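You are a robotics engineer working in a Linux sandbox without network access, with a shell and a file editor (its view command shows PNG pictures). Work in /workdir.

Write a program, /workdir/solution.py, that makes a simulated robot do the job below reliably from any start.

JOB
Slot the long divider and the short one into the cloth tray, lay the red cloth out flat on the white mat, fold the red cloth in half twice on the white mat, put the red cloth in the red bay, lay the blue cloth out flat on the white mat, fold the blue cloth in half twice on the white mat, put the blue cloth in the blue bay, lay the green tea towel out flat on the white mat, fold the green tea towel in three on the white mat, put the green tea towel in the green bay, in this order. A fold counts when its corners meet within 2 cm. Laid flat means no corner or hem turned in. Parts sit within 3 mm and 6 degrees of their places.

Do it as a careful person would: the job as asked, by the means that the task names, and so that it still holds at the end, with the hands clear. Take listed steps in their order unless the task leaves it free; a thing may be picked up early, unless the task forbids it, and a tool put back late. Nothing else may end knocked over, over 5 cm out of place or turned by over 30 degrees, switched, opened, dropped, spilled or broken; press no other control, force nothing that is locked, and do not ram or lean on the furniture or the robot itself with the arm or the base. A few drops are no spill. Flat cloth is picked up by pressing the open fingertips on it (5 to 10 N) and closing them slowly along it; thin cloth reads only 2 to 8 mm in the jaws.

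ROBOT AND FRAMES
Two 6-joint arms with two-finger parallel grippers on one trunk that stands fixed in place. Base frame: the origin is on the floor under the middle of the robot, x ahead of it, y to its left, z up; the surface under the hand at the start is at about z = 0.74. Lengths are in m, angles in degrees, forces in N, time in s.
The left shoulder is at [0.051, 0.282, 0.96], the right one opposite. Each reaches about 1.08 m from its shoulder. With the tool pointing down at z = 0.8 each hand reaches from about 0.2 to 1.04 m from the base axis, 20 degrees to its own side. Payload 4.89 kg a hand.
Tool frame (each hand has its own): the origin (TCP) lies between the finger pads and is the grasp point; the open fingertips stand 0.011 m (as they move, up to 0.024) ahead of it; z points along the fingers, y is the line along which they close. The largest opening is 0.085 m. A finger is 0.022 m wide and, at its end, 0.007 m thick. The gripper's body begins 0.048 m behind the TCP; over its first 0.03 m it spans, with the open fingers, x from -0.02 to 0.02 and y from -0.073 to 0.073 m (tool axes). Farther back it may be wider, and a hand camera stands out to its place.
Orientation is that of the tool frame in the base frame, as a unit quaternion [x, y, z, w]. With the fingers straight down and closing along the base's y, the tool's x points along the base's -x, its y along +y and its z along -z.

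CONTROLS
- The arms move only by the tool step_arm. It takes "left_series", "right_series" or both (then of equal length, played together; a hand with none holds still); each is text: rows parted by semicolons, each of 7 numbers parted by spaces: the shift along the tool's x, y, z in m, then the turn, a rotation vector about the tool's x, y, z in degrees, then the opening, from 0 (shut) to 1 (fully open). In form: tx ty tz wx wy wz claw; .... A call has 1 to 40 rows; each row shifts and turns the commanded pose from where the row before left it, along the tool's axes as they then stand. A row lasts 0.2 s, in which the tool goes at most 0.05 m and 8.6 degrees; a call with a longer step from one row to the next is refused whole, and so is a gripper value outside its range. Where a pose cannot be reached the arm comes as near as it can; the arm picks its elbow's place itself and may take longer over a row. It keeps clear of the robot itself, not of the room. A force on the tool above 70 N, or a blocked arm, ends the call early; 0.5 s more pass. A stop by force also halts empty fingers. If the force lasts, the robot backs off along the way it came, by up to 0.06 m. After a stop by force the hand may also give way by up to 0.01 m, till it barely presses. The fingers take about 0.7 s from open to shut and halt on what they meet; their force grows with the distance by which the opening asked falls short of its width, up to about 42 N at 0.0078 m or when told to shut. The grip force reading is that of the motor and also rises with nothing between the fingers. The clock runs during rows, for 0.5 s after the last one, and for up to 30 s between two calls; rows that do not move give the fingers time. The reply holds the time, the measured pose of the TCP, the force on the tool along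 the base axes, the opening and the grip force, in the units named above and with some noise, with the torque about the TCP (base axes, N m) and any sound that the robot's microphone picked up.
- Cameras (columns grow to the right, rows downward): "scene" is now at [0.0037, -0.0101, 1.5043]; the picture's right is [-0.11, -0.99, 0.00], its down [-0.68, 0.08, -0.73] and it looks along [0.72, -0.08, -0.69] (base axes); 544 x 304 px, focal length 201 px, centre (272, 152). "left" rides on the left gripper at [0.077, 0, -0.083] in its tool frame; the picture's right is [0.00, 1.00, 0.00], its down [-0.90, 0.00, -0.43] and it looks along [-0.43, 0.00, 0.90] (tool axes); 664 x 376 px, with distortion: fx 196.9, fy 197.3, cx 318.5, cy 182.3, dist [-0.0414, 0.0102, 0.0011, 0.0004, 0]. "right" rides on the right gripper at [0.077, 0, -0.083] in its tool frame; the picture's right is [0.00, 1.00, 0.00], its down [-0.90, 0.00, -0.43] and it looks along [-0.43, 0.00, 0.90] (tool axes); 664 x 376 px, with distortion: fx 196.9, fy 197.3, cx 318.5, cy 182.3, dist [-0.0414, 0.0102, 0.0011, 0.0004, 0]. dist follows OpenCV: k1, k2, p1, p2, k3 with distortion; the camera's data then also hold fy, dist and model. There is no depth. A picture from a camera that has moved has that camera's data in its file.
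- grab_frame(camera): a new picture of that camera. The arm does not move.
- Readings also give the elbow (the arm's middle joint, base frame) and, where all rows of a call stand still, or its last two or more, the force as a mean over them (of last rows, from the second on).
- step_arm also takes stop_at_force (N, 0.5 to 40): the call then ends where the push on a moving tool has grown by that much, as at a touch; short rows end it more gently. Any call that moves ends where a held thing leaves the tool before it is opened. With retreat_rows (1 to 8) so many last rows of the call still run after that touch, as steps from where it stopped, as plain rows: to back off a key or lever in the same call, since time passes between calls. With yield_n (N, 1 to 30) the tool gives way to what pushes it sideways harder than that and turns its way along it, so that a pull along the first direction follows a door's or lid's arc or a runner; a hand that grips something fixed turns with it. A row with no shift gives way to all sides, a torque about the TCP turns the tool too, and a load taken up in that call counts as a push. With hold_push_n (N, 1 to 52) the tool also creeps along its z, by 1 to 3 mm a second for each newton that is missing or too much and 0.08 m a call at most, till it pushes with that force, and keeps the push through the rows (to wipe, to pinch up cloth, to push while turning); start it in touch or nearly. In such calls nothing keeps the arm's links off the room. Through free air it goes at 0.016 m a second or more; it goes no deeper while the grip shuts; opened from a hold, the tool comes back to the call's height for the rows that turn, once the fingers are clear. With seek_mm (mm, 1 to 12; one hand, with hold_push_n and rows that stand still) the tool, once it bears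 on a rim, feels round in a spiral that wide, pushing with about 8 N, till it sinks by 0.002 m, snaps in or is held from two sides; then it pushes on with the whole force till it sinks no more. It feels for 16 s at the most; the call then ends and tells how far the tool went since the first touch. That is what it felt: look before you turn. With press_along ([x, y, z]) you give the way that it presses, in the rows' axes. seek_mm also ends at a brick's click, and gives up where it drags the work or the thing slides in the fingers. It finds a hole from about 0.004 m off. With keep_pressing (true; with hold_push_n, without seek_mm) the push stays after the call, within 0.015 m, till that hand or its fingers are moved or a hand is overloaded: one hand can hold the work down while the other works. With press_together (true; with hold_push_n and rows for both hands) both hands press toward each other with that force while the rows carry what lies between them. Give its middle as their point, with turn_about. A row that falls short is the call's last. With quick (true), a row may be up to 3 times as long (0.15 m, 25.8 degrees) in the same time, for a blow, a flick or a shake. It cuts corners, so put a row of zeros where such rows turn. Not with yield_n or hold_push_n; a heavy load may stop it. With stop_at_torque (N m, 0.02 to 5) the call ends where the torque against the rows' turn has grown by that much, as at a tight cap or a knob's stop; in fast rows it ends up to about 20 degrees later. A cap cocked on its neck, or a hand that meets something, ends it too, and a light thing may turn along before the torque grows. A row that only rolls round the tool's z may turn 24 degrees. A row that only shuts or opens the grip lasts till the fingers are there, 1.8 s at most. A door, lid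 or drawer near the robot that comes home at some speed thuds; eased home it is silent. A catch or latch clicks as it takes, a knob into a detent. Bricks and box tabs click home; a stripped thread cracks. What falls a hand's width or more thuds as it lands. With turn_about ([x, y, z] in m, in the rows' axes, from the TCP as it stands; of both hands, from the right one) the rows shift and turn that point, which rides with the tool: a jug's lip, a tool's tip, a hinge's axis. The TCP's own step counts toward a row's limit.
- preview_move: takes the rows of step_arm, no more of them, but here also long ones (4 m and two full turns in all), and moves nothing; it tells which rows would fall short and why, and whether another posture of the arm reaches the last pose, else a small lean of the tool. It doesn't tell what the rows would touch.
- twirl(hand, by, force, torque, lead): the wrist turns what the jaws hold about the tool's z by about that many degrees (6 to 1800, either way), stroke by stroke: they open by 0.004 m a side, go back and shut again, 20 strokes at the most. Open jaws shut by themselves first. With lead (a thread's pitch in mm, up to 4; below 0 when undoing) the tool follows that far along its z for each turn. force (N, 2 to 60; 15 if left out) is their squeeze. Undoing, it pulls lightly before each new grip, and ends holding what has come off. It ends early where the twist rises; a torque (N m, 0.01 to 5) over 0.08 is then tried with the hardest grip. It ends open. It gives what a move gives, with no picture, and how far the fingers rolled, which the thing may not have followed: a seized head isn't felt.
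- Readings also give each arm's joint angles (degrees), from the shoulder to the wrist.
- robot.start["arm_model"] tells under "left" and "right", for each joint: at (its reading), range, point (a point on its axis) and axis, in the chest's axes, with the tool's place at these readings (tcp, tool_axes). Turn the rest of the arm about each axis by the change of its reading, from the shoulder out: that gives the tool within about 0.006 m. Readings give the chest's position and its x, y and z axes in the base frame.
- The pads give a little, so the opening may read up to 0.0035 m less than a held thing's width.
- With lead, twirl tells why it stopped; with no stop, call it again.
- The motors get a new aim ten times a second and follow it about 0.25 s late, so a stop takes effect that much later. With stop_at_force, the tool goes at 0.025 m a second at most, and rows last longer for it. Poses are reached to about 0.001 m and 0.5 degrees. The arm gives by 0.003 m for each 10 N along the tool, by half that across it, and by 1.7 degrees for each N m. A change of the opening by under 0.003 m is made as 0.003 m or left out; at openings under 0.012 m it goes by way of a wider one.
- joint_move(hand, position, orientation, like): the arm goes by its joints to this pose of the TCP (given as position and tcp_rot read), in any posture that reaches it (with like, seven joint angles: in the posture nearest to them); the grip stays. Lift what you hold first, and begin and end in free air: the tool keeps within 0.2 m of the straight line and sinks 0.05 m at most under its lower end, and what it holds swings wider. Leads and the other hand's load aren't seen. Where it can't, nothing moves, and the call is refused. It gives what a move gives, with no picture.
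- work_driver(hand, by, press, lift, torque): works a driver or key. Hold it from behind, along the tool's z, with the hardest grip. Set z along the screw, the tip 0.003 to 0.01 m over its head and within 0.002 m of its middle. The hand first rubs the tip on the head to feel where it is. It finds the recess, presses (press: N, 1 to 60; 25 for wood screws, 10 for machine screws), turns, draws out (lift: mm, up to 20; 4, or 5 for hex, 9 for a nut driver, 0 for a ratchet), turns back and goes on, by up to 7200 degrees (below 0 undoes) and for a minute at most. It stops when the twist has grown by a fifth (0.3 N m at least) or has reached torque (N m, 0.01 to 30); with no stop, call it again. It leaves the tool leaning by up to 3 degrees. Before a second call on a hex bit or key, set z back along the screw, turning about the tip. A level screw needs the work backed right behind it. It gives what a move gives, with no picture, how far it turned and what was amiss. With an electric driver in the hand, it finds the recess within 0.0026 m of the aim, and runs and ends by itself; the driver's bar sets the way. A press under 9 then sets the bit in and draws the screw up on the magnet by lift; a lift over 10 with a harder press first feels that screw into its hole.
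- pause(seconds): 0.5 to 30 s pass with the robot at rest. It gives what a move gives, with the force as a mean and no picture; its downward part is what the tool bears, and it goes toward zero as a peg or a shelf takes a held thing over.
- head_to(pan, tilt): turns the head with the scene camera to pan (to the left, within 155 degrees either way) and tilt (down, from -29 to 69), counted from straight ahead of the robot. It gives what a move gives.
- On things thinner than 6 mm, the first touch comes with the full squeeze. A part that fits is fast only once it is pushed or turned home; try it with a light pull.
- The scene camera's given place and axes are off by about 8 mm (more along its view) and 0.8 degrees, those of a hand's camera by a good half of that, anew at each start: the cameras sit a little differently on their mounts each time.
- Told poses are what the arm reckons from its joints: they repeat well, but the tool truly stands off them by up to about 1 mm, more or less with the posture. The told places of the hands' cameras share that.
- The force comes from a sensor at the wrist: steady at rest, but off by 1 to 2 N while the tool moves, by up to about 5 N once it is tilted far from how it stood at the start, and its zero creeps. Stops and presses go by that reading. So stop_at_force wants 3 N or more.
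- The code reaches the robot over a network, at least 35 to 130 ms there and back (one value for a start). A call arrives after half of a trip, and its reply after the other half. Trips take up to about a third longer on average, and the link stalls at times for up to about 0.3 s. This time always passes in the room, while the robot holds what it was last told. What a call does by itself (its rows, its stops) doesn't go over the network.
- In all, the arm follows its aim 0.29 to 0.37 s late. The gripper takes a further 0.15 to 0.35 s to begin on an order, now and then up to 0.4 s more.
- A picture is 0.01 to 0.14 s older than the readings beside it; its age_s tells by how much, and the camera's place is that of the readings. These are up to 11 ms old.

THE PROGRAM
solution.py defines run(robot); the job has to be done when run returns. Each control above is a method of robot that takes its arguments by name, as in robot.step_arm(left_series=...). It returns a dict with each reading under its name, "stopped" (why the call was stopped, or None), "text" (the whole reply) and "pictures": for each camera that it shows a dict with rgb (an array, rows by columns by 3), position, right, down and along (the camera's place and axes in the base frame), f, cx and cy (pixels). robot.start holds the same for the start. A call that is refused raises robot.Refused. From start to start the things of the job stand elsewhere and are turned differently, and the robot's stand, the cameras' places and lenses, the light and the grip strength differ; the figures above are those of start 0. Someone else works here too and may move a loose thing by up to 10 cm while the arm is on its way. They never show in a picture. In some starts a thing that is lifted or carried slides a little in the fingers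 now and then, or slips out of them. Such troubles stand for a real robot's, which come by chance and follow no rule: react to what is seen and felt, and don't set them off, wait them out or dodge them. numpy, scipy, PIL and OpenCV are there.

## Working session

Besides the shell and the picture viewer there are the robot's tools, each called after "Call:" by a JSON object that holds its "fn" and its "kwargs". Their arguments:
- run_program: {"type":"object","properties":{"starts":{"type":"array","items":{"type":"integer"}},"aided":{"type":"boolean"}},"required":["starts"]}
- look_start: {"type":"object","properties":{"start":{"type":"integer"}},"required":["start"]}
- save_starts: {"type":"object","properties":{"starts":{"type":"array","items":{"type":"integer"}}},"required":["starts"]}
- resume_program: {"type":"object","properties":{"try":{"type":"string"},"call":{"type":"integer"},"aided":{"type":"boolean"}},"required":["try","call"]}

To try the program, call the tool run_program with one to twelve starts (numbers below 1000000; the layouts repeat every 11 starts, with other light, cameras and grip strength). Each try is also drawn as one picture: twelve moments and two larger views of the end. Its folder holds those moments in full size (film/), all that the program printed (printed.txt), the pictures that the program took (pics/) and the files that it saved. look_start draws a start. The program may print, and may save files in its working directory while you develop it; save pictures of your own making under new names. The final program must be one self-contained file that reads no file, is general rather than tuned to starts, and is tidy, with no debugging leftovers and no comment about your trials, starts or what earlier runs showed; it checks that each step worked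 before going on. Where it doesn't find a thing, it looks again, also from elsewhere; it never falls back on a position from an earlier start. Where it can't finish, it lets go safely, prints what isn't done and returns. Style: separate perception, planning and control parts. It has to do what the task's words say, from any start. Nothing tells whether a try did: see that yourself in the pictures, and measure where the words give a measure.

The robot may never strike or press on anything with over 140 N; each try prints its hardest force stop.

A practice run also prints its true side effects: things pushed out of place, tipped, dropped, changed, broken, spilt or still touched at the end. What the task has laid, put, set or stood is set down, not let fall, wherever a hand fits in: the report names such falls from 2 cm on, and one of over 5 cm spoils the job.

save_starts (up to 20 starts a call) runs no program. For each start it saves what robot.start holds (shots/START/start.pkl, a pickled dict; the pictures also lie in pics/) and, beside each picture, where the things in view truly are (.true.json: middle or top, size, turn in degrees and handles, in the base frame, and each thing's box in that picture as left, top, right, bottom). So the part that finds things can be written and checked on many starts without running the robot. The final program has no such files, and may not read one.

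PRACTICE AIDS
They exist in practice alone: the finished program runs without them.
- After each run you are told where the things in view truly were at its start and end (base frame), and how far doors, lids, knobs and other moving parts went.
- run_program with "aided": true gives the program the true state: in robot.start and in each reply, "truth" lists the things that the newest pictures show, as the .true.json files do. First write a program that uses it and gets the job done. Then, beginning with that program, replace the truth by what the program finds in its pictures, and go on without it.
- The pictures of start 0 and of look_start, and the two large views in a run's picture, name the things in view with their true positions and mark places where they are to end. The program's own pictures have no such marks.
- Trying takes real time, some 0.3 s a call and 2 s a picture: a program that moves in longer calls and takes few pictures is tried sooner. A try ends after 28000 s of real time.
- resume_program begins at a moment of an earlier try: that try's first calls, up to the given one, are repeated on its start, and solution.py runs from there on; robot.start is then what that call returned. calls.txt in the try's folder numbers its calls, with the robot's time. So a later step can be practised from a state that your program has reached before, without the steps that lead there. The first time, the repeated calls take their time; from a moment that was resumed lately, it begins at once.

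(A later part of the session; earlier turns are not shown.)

```bash
cd /workdir; cat dev/p2c_bench.py dev/p3_plan.py
```

```text
# --- Bench ---------------------------------------------------------------------------

TABLE_Z, MAT_THICKNESS, MAT_SIZE = 0.74, 0.002, (0.29, 0.38)
WALL_FROM_MAT = 0.555       # the side wall stands this far to the right of the mat's middle


@dataclass
class Bench:
    """Where the fixed things of the job lie."""
    mat: np.ndarray
    yaw: float
    mat_size: np.ndarray
    mat_z: float
    edge_x: float

    def local(self, xy):
        """Places as ahead of and to the left of the mat's middle."""
        return (np.asarray(xy, float)[..., :2] - self.mat) @ turn(UP, self.yaw)[:2, :2]

    def on_mat(self, xy, margin=0.0):
        return (abs(self.local(xy)) < self.mat_size / 2 + margin).all(axis=-1)

    def height_at(self, xy):
        return self.mat_z - (0.0 if self.on_mat(xy, 0.02) else MAT_THICKNESS)

    def corners(self):
        """The mat's corners, anticlockwise."""
        return self.mat + (self.mat_size / 2 * [[1, 1], [-1, 1], [-1, -1], [1, -1]]) @ turn(UP, self.yaw)[:2, :2].T


def whiteness(picture):
    """From 0 to 1, how far a pixel is the mat's white rather than the table's buff or anything dark."""
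    r, _, b = np.moveaxis(cv2.GaussianBlur(picture.rgb, (0, 0), 1.5), -1, 0)
    bright, coolness = np.clip((np.minimum(r, b) - 110) / 40, 0, 1), b / (r + 1)
    buff = np.percentile(coolness[bright > 0.5], 20)
    return np.clip((coolness / buff - 1.03) / 0.06, 0, 1) * bright


def find_mat(pictures):
    """The bench as far as pictures from high above tell it, or None if they show no mat."""
    grid, best = Grid((0.75, 0.0), 0.9, 0.005), (0.0, None, None)
    points = grid.points(TABLE_Z)
    weights = [(p.sample(unhidden(p), points) > 0.99) / np.linalg.norm(points - p.pose.p, axis=2) ** 4 for p in pictures]
    seen = (sum(weights) > 0).astype(np.float32)
    white = (sum(w * p.sample(whiteness(p), points) for w, p in zip(weights, pictures)) / (sum(weights) + 1e-9))
    cells = Grid((0.0025, 0.0025), 0.3025, grid.cell).points(0.0)

    def mean_over(shape):
        kernel = (shape / shape.sum()).astype(np.float32)
        return cv2.filter2D(white.astype(np.float32), -1, kernel) / np.maximum(cv2.filter2D(seen, -1, kernel), 0.6)

    for yaw in np.arange(-20, 21, 2.0):
        shape = Bench(np.zeros(2), yaw, np.array(MAT_SIZE), TABLE_Z, 0.0)
        inner = shape.on_mat(cells)
        score = mean_over(inner) - 0.8 * mean_over(shape.on_mat(cells, 0.03) & ~inner)
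        if score.max() > best[0]:
            best = (score.max(), grid.to_world(cv2.minMaxLoc(score)[3]), yaw)
    score, mat, yaw = best
    return Bench(mat, yaw, np.array(MAT_SIZE), TABLE_Z + MAT_THICKNESS, mat[0] - 0.168) if score > 0.4 else None


def peak_near(profile, index):
    """The place of a peak between the samples of a profile."""
    a, b, c = profile[index - 1:index + 2]
    return index + float(np.clip(0.5 * (a - c) / min(a - 2 * b + c, -1e-9), -1, 1))


def mat_edge_pixels(picture, bench, search):
    """(pixel, number of the side) for places where this picture shows the mat's edge, within search of where it is due."""
    found, corners = [], bench.corners()
    free = unhidden(picture)
    across = np.arange(-search - 0.008, search + 0.008, 0.0005)
    for k in range(4):
        a, b = corners[k], corners[(k + 1) % 4]
        along, out = unit(b - a), -left_of(unit(b - a))
        for run in np.arange(0.02, length(b - a) - 0.019, 0.015):
            xy = a + (run + np.linspace(-0.007, 0.007, 9))[:, None, None] * along + across[None, :, None] * out
            points = np.dstack([xy, np.full(xy.shape[:2], bench.mat_z)])
            if length(points[4, 0] - picture.pose.p) > 0.55:
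                continue
            strip = picture.sample(picture.rgb, points).mean(axis=0)
            seen = picture.sample(free, points).min(axis=0) > 0.99
            fall = -ndimage.gaussian_filter1d(np.log(strip[:, 2] + 1), 3.0, order=1)
            inner, outer = np.roll(strip, 13, axis=0), np.roll(strip, -13, axis=0)
            cooling = inner[:, 2] / (inner[:, 0] + 1) - outer[:, 2] / (outer[:, 0] + 1)
            fits = ((cooling > 0.04) & (cooling < 0.25) & (outer.min(axis=1) > 0.62 * inner.min(axis=1))
                    & (inner.min(axis=1) > 110) & np.roll(seen, 13) & np.roll(seen, -13))
            fits[:15] = fits[-15:] = False
            index = int(np.argmax(fall * fits))
            if fits[index] and fall[index] > 0.004 and fall[index] >= fall[index - 1:index + 2].max():
                place = a + run * along + np.interp(peak_near(fall, index), np.arange(len(across)), across) * out
                found.append((picture.project(at_height(place, bench.mat_z)), k))
    return found


def small_pose(numbers):
    return Pose(np.array(numbers[:3]), Rotation.from_rotvec(numbers[3:6], degrees=True).as_matrix())


def calibrate(views, bench):
    """Fits the mounts of the hands' cameras and the mat's place to pictures of its edges.

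    views holds a list of pictures for each hand. Returns the mounts, the bench and the mean misfit of the edges.
    """
    def unpack(x):
        mounts = {side: small_pose(x[6 * k:6 * k + 6]) for k, side in enumerate(SIDES)}
        return mounts, Bench(x[12:14], x[14], x[15:17], x[17], x[12] - 0.168)

    def misfits(x, sightings):
        mounts, bench = unpack(x)
        corners = bench.corners()
        outward = np.array([-left_of(unit(corners[(k + 1) % 4] - corners[k])) for k in range(4)])
        misses = []
        for side, told, rays, edge in sightings:
            pose = told @ mounts[side]
            rays = rays @ pose.R.T
            facing = ((pose.p[:2] - corners[edge]) * outward[edge]).sum(axis=1) > 0
            hits = pose.p + rays * ((bench.mat_z - 0.6 * MAT_THICKNESS * facing - pose.p[2]) / rays[:, 2])[:, None]
            misses.append(((hits[:, :2] - corners[edge]) * outward[edge]).sum(axis=1))
        return np.concatenate(misses)

    x = start = np.r_[np.zeros(12), bench.mat, bench.yaw, bench.mat_size, bench.mat_z]
    spread = np.r_[([0.006] * 3 + [0.6] * 3) * 2, 0.03, 0.03, 3, 0.003, 0.003, 0.0003]
    for search in (0.035, 0.008, 0.004):
        mounts, bench = unpack(x)
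        sightings = []
        for side, picture in ((side, picture) for side in views for picture in views[side]):
            picture.pose = picture.told @ mounts[side]
            found = mat_edge_pixels(picture, bench, search)
            if found:
                pixels, edge = (np.array(column) for column in zip(*found))
                sightings.append((side, picture.told, picture.rays(pixels) @ picture.pose.R, edge))
        if sum(len(sighting[3]) for sighting in sightings) < 120:
            return mounts, bench, np.inf
        x = optimize.least_squares(lambda x: np.r_[misfits(x, sightings) / (search / 6), (x - start) / spread], x,
                                   x_scale=spread, loss="soft_l1").x
    return *unpack(x), float(np.median(abs(misfits(x, sightings))))


# ======================================================================================
# Planning
# ======================================================================================

def tilted(yaw, tilt):
    """The tool turned by yaw about the vertical, then with its fingers swung by the level vector tilt (degrees)."""
    return Rotation.from_rotvec([tilt[1], -tilt[0], 0], degrees=True).as_matrix() @ tool_down(yaw)


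def yaw_and_tilt(R):
    tilt = unit(R[:2, 2]) * np.degrees(np.arccos(np.clip(-R[2, 2], -1, 1)))
    return bearing(-(Rotation.from_rotvec([-tilt[1], tilt[0], 0], degrees=True).as_matrix() @ R)[:, 0]), tilt


class Reach:
    """Finds poses and ways that the arms can take without meeting each other or the side wall."""

    def __init__(self, arms):
        self.arms = arms
        self.wall_y = -np.inf

    def outward(self, side, p):
        """The bearing of the arm's plane when its hand is over this place."""
        arm = self.arms[side]
        out = (np.asarray(p) - arm.base[:len(p)])[:2]
        return bearing(out) - np.degrees(np.arcsin(np.clip(arm.offset / length(out), -1, 1)))

    def wall_gap(self, posture):
        return float((posture.balls[5:, 1] - posture.radii[5:]).min() - self.wall_y)

    def fits(self, side, pose, slack=0.006):
        posture = self.arms[side].posture(pose)
        return (posture.slack >= slack and posture.wrist_bend >= 22 and abs(posture.wrist_roll) <= 169
                and self.wall_gap(posture) >= 0.004)

    def lean(self, side, pose, slack=0.012):
        """The pose leant by the least that lets the arm take it, or None."""
        yaw, tilt = yaw_and_tilt(pose.R)
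        far = 72 * unit((pose.p - self.arms[side].base)[:2])
        for _ in range(50):
            pose = Pose(pose.p, tilted(yaw, tilt))
            if self.fits(side, pose, slack):
                return pose
            posture = self.arms[side].posture(pose)
            tilt = tilt + 2.0 * (unit(far - tilt) if posture.slack < slack or posture.wrist_bend < 22 else np.array([0, -1]))
            if length(tilt) > 80:
                break
        return None

    def apart(self, poses):
        return gap_between(*(self.arms[s].posture(poses[s]) for s in SIDES))

    def blend(self, side, a, b, share):
        """A pose between two others that keeps the wrist inside its range of roll."""
        (yaw_a, tilt_a), (yaw_b, tilt_b) = yaw_and_tilt(a.R), yaw_and_tilt(b.R)
        out_a, out_b = self.outward(side, a.p), self.outward(side, b.p)
        yaw_a, yaw_b = out_a + wrap(yaw_a - out_a), out_b + wrap(yaw_b - out_b)
        return Pose(a.p + share * (b.p - a.p), tilted(yaw_a + share * (yaw_b - yaw_a), tilt_a + share * (tilt_b - tilt_a)))

    def way(self, start, goal, clearance=0.0):
        """Way points for the hands in goal from the poses in start, leant where they must be; None if there is no way."""
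        count = 1
        for side in goal:
            samples = [self.blend(side, start[side], goal[side], k / 4) for k in range(5)]
            swing = sum(a.angle_to(b) for a, b in zip(samples, samples[1:]))
            count = max(count, int(np.ceil(max(swing / 24, length(goal[side].p - start[side].p) / 0.09))))
        clearance = min(clearance, self.apart(start) - 0.004, self.apart({**start, **goal}) - 0.004)
        points = []
        for k in range(1, count):
            poses = {s: self.lean(s, self.blend(s, start[s], goal[s], k / count), 0.006) for s in goal}
            if None in poses.values() or self.apart({**start, **poses}) < clearance:
                return None
            points.append(poses)
        return points + [dict(goal)]

    def turns(self, start, goal, clearance):
        """A way for both hands together, else for one after the other."""
        points = self.way(start, goal, clearance)
        for first, second in itertools.permutations(goal, 2):
            if points is None:
                half = {**start, first: goal[first]}
                if self.apart(half) >= clearance:
                    parts = self.way(start, {first: goal[first]}, clearance), self.way(half, {second: goal[second]}, clearance)
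                    points = None if None in parts else parts[0] + parts[1]
        return points

    def drawn_back(self, poses, distance):
        """The poses lifted and drawn towards their own shoulders."""
        back = {}
        for side, pose in poses.items():
            home = self.arms[side].base[:2] * [1, 1.3] + [0.25, 0]
            xy = pose.p[:2] + min(distance, length(home - pose.p[:2]) - 0.15) * unit(home - pose.p[:2])
            back[side] = self.lean(side, Pose(at_height(xy, max(pose.p[2], 0.92)), pose.R)) or pose
        return back

    def route(self, start, goal, clearance=0.015):
        """A way from start to goal: straight if that is free, else by way of places nearer the shoulders."""
        points = self.turns(start, goal, clearance)
        for distance in (0.12, 0.25):
            if points is None:
                stops = [start, self.drawn_back(start, distance), self.drawn_back({**start, **goal}, distance), {**start, **goal}]
                parts = [self.turns(a, b, clearance) for a, b in zip(stops, stops[1:])]
                points = None if None in parts else sum(parts, [])
        return points
```

```bash
cd /workdir; cat dev/p3b_cloth.py
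```

```text
# --- Spreading -----------------------------------------------------------------------

LAYER = 0.001                           # the thickness of one layer of cloth
HEM_INSET, SIDE_INSET = 0.021, 0.015    # a corner is pinched this far from the hem that is lifted and from the other one


@dataclass
class Cloth:
    name: str
    colour: str
    long: float
    short: float

    @property
    def diagonal(self):
        return float(np.hypot(self.long, self.short))


@dataclass
class Hold:
    """Two places by which to lift a cloth, so that it hangs by drop and can be drawn down towards outward."""
    kind: str
    places: tuple
    outward: np.ndarray
    drop: float
    promise: float = 1.0
    layers: int = 1
    claw: float = 0.4
    slide: float = 0.0

    @property
    def ridge(self):
        return self.outward if self.kind == "one" else left_of(self.outward)


def hem_holds(outline, cloth):
    """Holds by a corner and a place along one of its hems; a whole hem with both its corners promises most."""
    corners, holds = outline.corners(), []
    for corner, way in itertools.product(corners, (0, 1)):
        arm, hand = corner.arms[way], 2 * way - 1
        reach = np.linalg.norm(arm - corner.at, axis=1)
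        other = min(corners, key=lambda c: length(c.at - arm[-1]))
        if length(other.at - arm[-1]) > 0.04 or other is corner:
            other = None
        span = length(other.at - corner.at) if other else reach[-1]
        hem, drop = min((cloth.long, cloth.short), (cloth.short, cloth.long), key=lambda size: abs(size[0] - span))
        first = unit(arm[min(30, len(arm) - 1)] - corner.at)
        place = corner.at + SIDE_INSET * first + HEM_INSET * hand * left_of(first)
        if other and min(corner.likeness, other.likeness) > 0.25 and -0.03 < span - hem < 0.015 and way == 1:
            last = unit(arm[-min(30, len(arm))] - other.at)
            places = (place, other.at + SIDE_INSET * last - HEM_INSET * left_of(last))
            sides = [length(c.arms[k][-1] - c.at) for c, k in ((corner, 0), (other, 1))]
            promise = 1.2 + 2 * corner.likeness * other.likeness * np.interp(hem - span, [0.008, 0.03], [1, 0.5])
            holds.append(Hold("hem", places, -left_of(unit(other.at - corner.at)), drop - HEM_INSET, promise + min(sides)))
        far = min(reach[-1] - 0.012, max(0.72 * reach[-1], 0.14), 0.75 * cloth.long)
        if far > 0.105 and reach[-1] < cloth.long + 0.025:
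            k = int(np.argmin(abs(reach - far)))
            normal = hand * left_of(unit(arm[min(k + 10, len(arm) - 1)] - arm[max(k - 10, 0)]))
            places = (place, arm[k] + HEM_INSET * normal)
            promise = corner.likeness * np.interp(far, [0.10, 0.15], [0.6, 1.0])
            holds.append(Hold("part", places, -hand * left_of(unit(places[1] - place)), cloth.long - HEM_INSET, promise))
    return holds


def inside_end(outline, end):
    """A place to pinch just inside a pointed end of the outline."""
    cells = outline.grid.to_world(np.argwhere(outline.mask)[:, ::-1])
    return end + 0.026 * unit(cells[np.linalg.norm(cells - end, axis=1) < 0.04].mean(axis=0) - end)


def tip_holds(outline, cloth):
    """Holds by a pointed end, which is likely a corner, and a place on the outline some way along."""
    holds, count = [], len(outline.points)
    for end, hand in itertools.product(outline.ends(), (1, -1)):
        first = int(np.argmin(np.linalg.norm(outline.points - end, axis=1)))
        arm = outline.points[(first + hand * np.arange(300)) % count]
        reach = np.linalg.norm(arm - end, axis=1)
        for far in (0.14, 0.17):
            k = int(np.argmax(reach > far))
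            if 15 < k < len(arm) - 15:
                along = unit(arm[k + 12] - arm[k - 12])
                places = (inside_end(outline, end), arm[k] + HEM_INSET * hand * left_of(along))
                promise = 0.45 * np.interp(far / (0.001 * k), [0.8, 0.98], [0.4, 1]) * max(0.0, along @ unit(arm[k] - end))
                holds.append(Hold("part", places, -hand * left_of(unit(places[1] - places[0])), cloth.long - HEM_INSET, promise))
    return holds


def single_holds(outline, cloth, promise):
    """Holds with one hand by a corner or an end; the cloth then hangs out to its opposite corner."""
    holds = []
    for corner in outline.corners():
        holds.append(Hold("one", (corner.at + 0.026 * corner.inward,), -corner.inward, cloth.diagonal - 0.03,
                          promise * (0.4 + 0.6 * corner.likeness)))
    for end in outline.ends():
        place = inside_end(outline, end)
        holds.append(Hold("one", (place,), unit(end - place), cloth.diagonal - 0.03, 0.5 * promise))
    return holds


def finger_reach(claw):
    """How far the fingertips stand ahead of the TCP at this opening."""
    return np.sqrt(0.057 ** 2 - (claw * MAX_OPENING / 2 - 0.006) ** 2) - 0.0325


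def touch_height(R, claw=0.4):
    """How high the TCP stands over a surface when the fingertips touch it."""
    return finger_reach(claw) * abs(R[2, 2]) + 0.009 * abs(R[2, 0]) + 0.006 * abs(R[2, 1])


def nearest_leg(points, place):
    """The index of the point that comes next for something at this place on the way through the points."""
    misses = [length(place - a) + length(b - place) - length(b - a) for a, b in zip(points, points[1:])]
    return int(np.argmin(misses)) + 1 if misses and min(misses) < 0.01 else 0


class Rig:
    """The hands that hold a cloth, moved as one: by their middle, the fingertips' height and how far they have turned."""

    def __init__(self, reach, spots):
        self.reach, self.spots = reach, spots
        self.middle = np.mean([pose.p[:2] for pose in spots.values()], axis=0)
        self.span = 2 * length(next(iter(spots.values())).p[:2] - self.middle)

    def poses(self, middle, z, spin):
        """The hands' poses, or None if the arms cannot take them."""
        poses = {}
        for side, spot in self.spots.items():
            xy = middle + (turn(UP, spin)[:2, :2] @ unit(spot.p[:2] - self.middle)) * self.span / 2
            pose = Pose(at_height(xy, z), turn(UP, spin) @ spot.R)
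            for _ in range(2):
                pose = pose and self.reach.lean(side, Pose(at_height(xy, z + touch_height(pose.R)), pose.R), 0.008)
            if pose is None:
                return None
            poses[side] = pose
        return poses if len(poses) == 1 or self.reach.apart(poses) > 0.018 else None

    def path(self, steps):
        """The poses for a list of (middle, z, spin), or None if one cannot be taken or a wrist would overturn."""
        path, last = [], None
        for step in steps:
            poses = self.poses(*step)
            if poses is None:
                return None
            rolls = np.array([self.reach.arms[s].posture(p).wrist_roll for s, p in poses.items()])
            if last is not None and abs(rolls - last).max() > 120:
                return None
            path.append(poses)
            last = rolls
        return path


@dataclass
class Move:
    """A planned lift and lay: the pinch poses, the steps up to where the cloth hangs and the steps down from there."""
    hold: Hold
    spots: dict
    rise: list
    fall: list
    cost: float


class ClothPlanner:
    """Chooses how the hands pinch a hold and along which way they lay the cloth down on the mat."""

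    def __init__(self, reach, bench):
        self.reach, self.bench = reach, bench

    def pinch_poses(self, side, place, hold):
        """(cost, pose, posture) for pinching up the ridge of a hold at one of its places, the best first."""
        found, z = [], self.bench.height_at(place) + LAYER * (hold.layers - 1)
        skews = (0,) if hold.kind in ("crease", "edge") else (0, 12, -12, 24, -24)
        for skew, flip in itertools.product(skews, (0, 180)):
            for pitch in (0, 10, -10, 20, -20, 30, -30, 40, -40):
                R = tool_down(bearing(hold.ridge) + skew + flip, pitch)
                pose = Pose(at_height(place, z + touch_height(R, hold.claw)), R)
                if self.reach.fits(side, pose) and self.reach.fits(side, pose.backed(0.05)):
                    posture = self.reach.arms[side].posture(pose)
                    found.append(((skew / 25) ** 2 + (pitch / 35) ** 2 + (posture.wrist_roll / 400) ** 2, pose, posture))
        return sorted(found, key=lambda option: option[0])

    def pinch_choices(self, hold, sides):
        """(cost, poses, wrist rolls) for the given hands at the places of a hold, the best first."""
        places = dict(zip(sides, hold.places))
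        options = [self.pinch_poses(side, place, hold)[:36] for side, place in places.items()]
        choices = []
        for both in itertools.product(*options):
            if len(both) == 1 or gap_between(both[0][2], both[1][2]) > 0.025:
                choices.append((sum(o[0] for o in both), dict(zip(places, (o[1] for o in both))),
                                np.array([o[2].wrist_roll for o in both])))
        return sorted(choices, key=lambda choice: choice[0])

    def lays(self, hold):
        """(cost, bearing of the draw, middle of the laid cloth) for the ways to lay a hold down."""
        bench = self.bench
        width = length(hold.places[-1] - hold.places[0]) + 2 * SIDE_INSET
        if hold.kind == "one":
            draws = {90: 0, -90: 0, 60: 0.3, -60: 0.3, 120: 0.3, -120: 0.3, 0: 0.8}
        elif hold.kind in ("crease", "edge"):
            draws = {0: 0, 180: 0.1, 90: 0, -90: 0}
        elif hold.kind == "hem":
            draws = {0: 0, 180: 0.5, 90: 0.6, -90: 0.6, 30: 2, -30: 2, 150: 2, -150: 2, 60: 2.2, -60: 2.2}
        else:
            draws = {0: 0, 180: 0.2, 90: 0.3, -90: 0.3, 30: 0.3, -30: 0.3, 150: 0.4, -150: 0.4, 60: 0.4, -60: 0.4}
        for draw, cost in draws.items():
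            sideways = abs(np.sin(np.radians(draw)))
            extent = sideways * (hold.drop + HEM_INSET) + np.sqrt(1 - sideways ** 2) * max(width, 0.2)
            room = max(0.0, (bench.mat_size[1] - extent) / 2 - 0.008)
            best = np.clip(-0.02 - bench.mat[1], -room, room)
            for shift, extra in ((best, 0), (np.clip(best + 0.04, -room, room + 0.04), 0.3), (max(best - 0.04, -room), 0.3)):
                yield cost + extra, bench.yaw + draw, bench.mat + shift * heading(bench.yaw + 90)[:2]

    def steps(self, hold, rig, body, draw, centre):
        """The steps of the rig: up over the cloth's body and round, then down while drawing the cloth over the mat."""
        z, hang = self.bench.mat_z, hold.drop - 0.01
        spin, ahead = wrap(draw - bearing(hold.outward)), heading(draw)[:2]
        end = centre + ahead * (hold.drop / 2 - 0.022)
        start = end - ahead * (hang + (0.085 if hold.kind != "one" else 0.0))
        top = z + hang + 0.03
        over = np.array([np.clip(body[0], self.bench.edge_x + 0.08, self.bench.mat[0]), body[1]])
        over = (over + rig.middle) / 2 if over[0] < rig.middle[0] else over
        hanging = np.array([np.clip(start[0], self.bench.edge_x + 0.07, self.bench.mat[0]), start[1]])
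        rise = [(rig.middle + (over - rig.middle) * k ** 2, z + (top - z) * k, 0.0) for k in (0.15, 0.4, 0.7, 1.0)]
        count = max(2, int(abs(spin) / 20) + 1, int(length(hanging - over) / 0.08) + 1)
        rise += [(over + (hanging - over) * k / count, top, spin * k / count) for k in range(1, count + 1)]
        off_edge = start[0] < self.bench.edge_x - 0.02
        knee = start + ahead * (0.11 if hold.kind != "one" else 0.03)
        fall = [(start, top, spin), (start, z + hang + (-0.03 if off_edge else 0.012), spin)]
        fall += [(knee + (end - knee) * k, z + (hang - 0.028) * (1 - k) + 0.009 * k, spin) for k in np.linspace(0, 1, 4)]
        return rise, fall

    def strain(self, points):
        """How hard it will be to put a hand on each of two points."""
        return min(max(length(p - self.reach.arms[s].base[:2]) for s, p in zip(sides, points)) for sides in (SIDES, SIDES[::-1]))

    def plan(self, hold, body, cloth):
        """The cheapest Move for this hold, or None."""
        best = None
        for sides in itertools.permutations(SIDES, len(hold.places)):
            choices = self.pinch_choices(hold, sides)
            for lay_cost, draw, centre in sorted(self.lays(hold), key=lambda lay: lay[0]):
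                spin = wrap(draw - bearing(hold.outward))
                cost = lay_cost + (spin / 130) ** 2
                if hold.kind == "part":
                    aside = turn(UP, spin)[:2, :2] @ unit(hold.places[0] - hold.places[1]) * 0.07
                    cost += 12 * max(0.0, self.strain([centre + aside + k * heading(draw)[:2] for k in (-0.11, 0.11)]) - 0.92)
                usable = [c for c in choices if abs(c[2] + spin).max() < 165][:2]
                for pinch_cost, spots, _ in usable if abs(spin) < 150 or len(sides) == 1 else ():
                    if best and cost + pinch_cost >= best.cost:
                        break
                    rig = Rig(self.reach, spots)
                    rise, fall = self.steps(hold, rig, body, draw, centre)
                    path = rig.path(fall[::-1]) and rig.path(rise + fall)
                    rig.span = cloth.diagonal - 0.05 if hold.kind == "ends" else rig.span
                    if path and (hold.kind != "ends" or rig.path(rise[-1:] + fall)):
                        leaning = sum(yaw_and_tilt(pose.R)[1] @ heading(draw)[:2] for pose in path[-1].values())
                        total = cost + pinch_cost + (min(leaning, 0) / 50) ** 2
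                        if best is None or total < best.cost:
                            best = Move(hold, spots, rise, fall, total)
                        break
        return best
```

```bash
cd /workdir; cat dev/p4_ctl.py dev/p4b_mover.py dev/p5_cloth.py
```

```text
# ======================================================================================
# Control
# ======================================================================================

ROW_SHIFT, ROW_TURN, ROW_TIME, MAX_ROWS = 0.048, 8.4, 0.2, 40


class Hands:
    """The two arms: turns poses into rows, plays them and keeps the newest readings."""

    def __init__(self, robot):
        self.robot = robot
        self.state = dict(robot.start)
        self.claw = {s: min(1.0, self.opening(s) / MAX_OPENING) for s in SIDES}
        self.mount = {s: None for s in SIDES}

    def pose(self, side):
        return Pose(np.array(self.state[side + "_position"], float),
                    Rotation.from_quat(self.state[side + "_tcp_rot"]).as_matrix())

    def poses(self):
        return {side: self.pose(side) for side in SIDES}

    def opening(self, side):
        return float(self.state[side + "_opening"])

    def force(self, side):
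        return np.array(self.state[side + "_force"], float)

    def call(self, control, **arguments):
        try:
            reply = getattr(self.robot, control)(**arguments)
        except self.robot.Refused as refusal:
            raise Setback(f"the robot refused a move: {refusal}") from None
        self.state.update(reply)
        return reply

    def look(self, camera):
        return Picture(self.call("grab_frame", camera=camera)["pictures"][camera], self.mount.get(camera))

    def wait(self, seconds):
        self.call("pause", seconds=seconds)

    def play(self, tracks, **options):
        """Plays, for each hand, a list of (pose, claw) with one entry a row; returns why it stopped, or None."""
        rows = {}
        for side, track in tracks.items():
            here, rows[side] = self.pose(side), []
            for pose, claw in track:
                step = here.inverse() @ pose
                spin = Rotation.from_matrix(step.R).as_rotvec(degrees=True)
                rows[side].append(" ".join(f"{v:.5f}" for v in (*step.p, *spin, np.clip(claw, 0, 1))))
                here = pose
        count = len(next(iter(rows.values())))
        for first in range(0, count, MAX_ROWS):
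            series = {side + "_series": "; ".join(r[first:first + MAX_ROWS]) for side, r in rows.items()}
            reply = self.call("step_arm", **series, **options)
            for side, track in tracks.items():
                self.claw[side] = track[min(first + MAX_ROWS, count) - 1][1]
            if reply["stopped"]:
                return reply["stopped"]
        return None

    def move(self, *legs, **options):
        """Moves through legs; each is a dict of a pose and a claw ("left", "left_claw", ...), "speed" or "rows"."""
        sides = [s for s in SIDES if any(s in leg or s + "_claw" in leg for leg in legs)]
        here = {s: (self.pose(s), self.claw[s]) for s in sides}
        tracks = {s: [] for s in sides}
        stride = 2.9 if options.get("quick") else 1.0
        for leg in legs:
            goal = {s: (leg.get(s, here[s][0]), leg.get(s + "_claw", here[s][1])) for s in sides}
            shift = min(ROW_SHIFT * stride, leg.get("speed", 1.0) * ROW_TIME)
            count = max(leg.get("rows", 1), *(int(np.ceil(max(
                length(goal[s][0].p - here[s][0].p) / shift,
                here[s][0].angle_to(goal[s][0]) / (ROW_TURN * stride)))) for s in sides))
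            for s in sides:
                (a, claw_a), (b, claw_b) = here[s], goal[s]
                tracks[s] += [(a.towards(b, k / count), claw_a + (claw_b - claw_a) * k / count)
                              for k in range(1, count + 1)]
            here = goal
        return self.play(tracks, **options)

    def nudge(self, steps, **options):
        """Plays, for each hand, rows of (shift in the base frame, claw), counted from the commanded pose."""
        tracks = {}
        for side, rows in steps.items():
            shifts = np.cumsum([shift for shift, _ in rows], axis=0)
            tracks[side] = [(self.pose(side).shifted(shift), claw) for shift, (_, claw) in zip(shifts, rows)]
        return self.play(tracks, **options)


class Mover:
    """Planned motion of the hands through free air."""

    def __init__(self, hands, reach):
        self.hands, self.reach = hands, reach

    def legs(self, goal, start=None, **extra):
        points = self.reach.route(start or self.hands.poses(), goal)
        if points is None:
            raise Setback("there is no free way for the hands")
        return [dict(point, **extra) for point in points]

    def go(self, goal, settle=False, **extra):
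        stopped = self.hands.move(*self.legs(goal, **extra), *[dict(rows=2)] * settle)
        if stopped:
            raise Setback(f"a move was cut short: {stopped}")

    def rest_pose(self, side):
        y = 0.36 if side == "left" else max(-0.36, self.reach.wall_y + 0.22)
        return Pose(np.array([0.48, y, 1.02]), tool_down(0))

    def rest(self, *sides):
        self.go({side: self.rest_pose(side) for side in sides})


def mat_views(hands, mover, bench):
    """Pictures of the mat from several sides and heights, for each hand."""
    reach, views = mover.reach, {side: [] for side in SIDES}
    mover.rest("left")
    for side in SIDES[::-1]:
        base = reach.arms[side].base[:2]
        out = unit(bench.mat - base)
        radius = min(length(bench.mat - base) - 0.02, 0.82)
        for yaw, height, tilt, back, aside in ((-115, 0.30, 0, 0, 0), (-45, 0.13, 0, 0, -0.12), (-20, 0.15, 0, 0, 0.12),
                                               (20, 0.26, 28, 0.1, 0), (115, 0.2, 0, 0, 0)):
            place = at_height(base + (radius - back) * out + [0, aside], bench.mat_z + height)
            pose = reach.lean(side, Pose(place, tilted(reach.outward(side, place) + yaw, tilt * out)))
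            if pose:
                mover.go({side: pose}, settle=True, **{side + "_claw": 1.0})
                views[side].append(hands.look(side))
        mover.rest(side)
    return views


def survey(hands, mover):
    """Finds the mat from high above, then calibrates the hands' cameras on it; returns the Bench."""
    for aside in (None, 0.0, -0.12, 0.12):
        if aside is not None:
            mover.go({side: Pose(np.array([0.55, aside + y, 1.1]), tool_down(0)) for side, y in zip(SIDES, (0.15, -0.2))})
        bench = find_mat([hands.look(side) for side in SIDES])
        if bench is None:
            continue
        mover.reach.wall_y = bench.mat[1] - WALL_FROM_MAT
        mounts, bench, misfit = calibrate(mat_views(hands, mover, bench), bench)
        if misfit < 0.001:
            hands.mount = mounts
            mover.reach.wall_y = bench.mat[1] - WALL_FROM_MAT
            return bench
    raise Setback("the white mat was not found")

ARM_STIFFNESS = 3300.0      # N for each m that the tool is pressed down


class ClothHandler:
    """Looks at cloths, pinches them up and lays them out."""

    def __init__(self, hands, mover, bench):
        self.hands, self.mover, self.bench = hands, mover, bench
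        self.reach = mover.reach
        self.planner = ClothPlanner(self.reach, bench)
        self.chance = np.random.default_rng(0)
        self.pictures = []

    def view(self, cloth, at, height=0.29):
        """The cloth's outline as both hands see it from over this place."""
        goal = {}
        for side, aside in zip(SIDES, (0.135, -0.135)):
            for pull in (0.0, 0.06, 0.12, 0.2):
                place = at + [0, aside] + pull * unit(self.reach.arms[side].base[:2] - at)
                goal[side] = self.reach.lean(side, Pose(at_height(place, self.bench.mat_z + height), tool_down(0)))
                if goal[side] and length(yaw_and_tilt(goal[side].R)[1]) < 25:
                    break
        self.mover.go({s: pose or self.mover.rest_pose(s) for s, pose in goal.items()}, settle=True,
                      left_claw=1, right_claw=1)
        self.pictures = [self.hands.look(side) for side in SIDES]
        return find_outline(self.pictures, cloth.colour, at, self.bench.mat_z + 0.003,
                            lambda points: self.bench.local(points)[..., 1] < -0.215)

    def touch(self, spots, claw):
        """Brings the fingertips down on their spots; returns the force with which each hand then presses."""
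        hands, still = self.hands, np.zeros(3)
        above = {s: self.reach.lean(s, pose.backed(0.05).raised(0.04), 0.004) or pose.backed(0.05) for s, pose in spots.items()}
        if len(spots) == 1:
            self.mover.rest(SIDES["left" in spots])
        hands.move(*self.mover.legs(above, **{s + "_claw": claw for s in spots}), {s: p.backed(0.05) for s, p in spots.items()},
                   dict({s: p.raised(0.012) for s, p in spots.items()}, speed=0.12), dict(rows=4))
        zero = {s: hands.force(s)[2] for s in spots}
        sink = {s: spots[s].p - hands.pose(s).p + 0.0001 * UP for s in spots}
        for _ in range(5):
            hands.nudge({s: [(0.7 * sink[s], claw), (0.3 * sink[s], claw)] + [(still, claw)] * 3 for s in spots})
            push = {s: hands.force(s)[2] - zero[s] for s in spots}
            sink = {s: -0.001 * UP * (push[s] < 1.0) for s in spots}
            if min(push.values()) >= 1.0:
                break
        return push

    def pinch(self, spots, press, claw, slide=np.zeros(3)):
        """Presses the fingertips on the cloth and closes them along it while the hand slides; True if each hand holds cloth.

        The press is eased before the last squeeze, which could otherwise drive the cloth into the mat.
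        """
        push, rows = self.touch(spots, claw), {}
        claws = np.linspace(claw, 0.1, max(3, int(claw / 0.08)))
        for s, pose in spots.items():
            sway = 0.0013 * unit(pose.R[:, 0] * [1, 1, 0])
            rises = np.diff(finger_reach(claws)) * abs(pose.R[2, 2])
            closing = [(rise * UP + slide / len(rises), c) for rise, c in zip(rises, claws[1:])] + [(0 * UP, 0.1)] * 2
            rows[s] = [((push[s] - press) / ARM_STIFFNESS * UP, claw), (0 * UP, claw)]
            rows[s] += [(shift + sway * (-1) ** k, c) for k, (shift, c) in enumerate(closing)]
            rows[s] += [((press - 0.5) / ARM_STIFFNESS * UP - sway * (len(closing) % 2), 0.0), (0 * UP, 0.0)]
        self.hands.nudge(rows)
        return self.holding(spots)

    def holding(self, sides):
        return all(self.hands.opening(side) > 0.0006 for side in sides)

    def let_go(self, sides):
        away = {s: self.hands.pose(s).backed(0.06) for s in sides}
        self.hands.move({s + "_claw": 0.6 for s in sides}, dict(rows=1), away)

    def follow(self, path, speed):
        """Takes the hands along a path; goes on with one hand if the other loses its hold. False if both have."""
        hands = self.hands
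        for _ in range(3):
            stopped = hands.move(*[dict(poses, speed=speed) for poses in path])
            if not any(self.holding([side]) for side in path[0]):
                return False
            if not stopped:
                break
            side = next(iter(path[0]))
            path = path[nearest_leg([poses[side].p for poses in path], hands.pose(side).p):]
        return True

    def lift_and_lay(self, move, cloth, press=6.0):
        hands, rig, hold = self.hands, Rig(self.reach, move.spots), move.hold
        slide = at_height(-hold.outward * hold.slide, 0.0)
        if not self.pinch(move.spots, press, hold.claw, slide) or not self.follow(rig.path(move.rise), 0.18):
            return self.let_go(move.spots)
        self.note("lifted")
        if hold.kind == "ends" and rig.span < cloth.diagonal - 0.05 and self.holding(move.spots):
            rig.span = cloth.diagonal - 0.05
            taut = hands.move(dict(rig.poses(*move.rise[-1]), speed=0.02), stop_at_force=3)
            rig.span = length(hands.pose("left").p - hands.pose("right").p) - (0.004 if taut else 0.0)
        self.follow(rig.path(move.fall), 0.15)
        self.note("laid")
        self.release(move)

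    def release(self, move):
        self.let_go(move.spots)

    def note(self, tag):
        pass

    def choose(self, outline, cloth, tried):
        """The most promising Move for a cloth that lies like this."""
        off_mat = not self.bench.on_mat(outline.centre)
        holds = hem_holds(outline, cloth) + single_holds(outline, cloth, 0.6 if off_mat else 0.2)
        holds += [] if off_mat else tip_holds(outline, cloth)
        others = [colour_map(self.pictures, c, outline.grid, self.bench.mat_z)[0] > 1
                  for c in ("red", "green", "blue") if c != cloth.colour]
        room = ndimage.distance_transform_edt(~np.any(others, axis=0)) * outline.grid.cell
        for hold in holds:
            px = np.clip(outline.grid.to_pixels(np.array(hold.places)).astype(int), 0, outline.grid.count - 1)
            hold.promise *= np.interp(room[px[:, 1], px[:, 0]].min(), [0.03, 0.06], [0.05, 1.0])
            hold.promise *= 0.75 ** tried[-3:].count(hold.kind) * self.chance.uniform(0.9, 1.1)
        best, worth = None, 0.0
        for hold in sorted(holds, key=lambda h: -h.promise):
            if hold.promise <= worth:
                break
            move = self.planner.plan(hold, outline.centre, cloth)
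            if move and hold.promise * np.exp(-0.2 * move.cost) > worth:
                best, worth = move, hold.promise * np.exp(-0.2 * move.cost)
        if best is None:
            raise Setback(f"no hold on the {cloth.name} is within reach")
        return best
```

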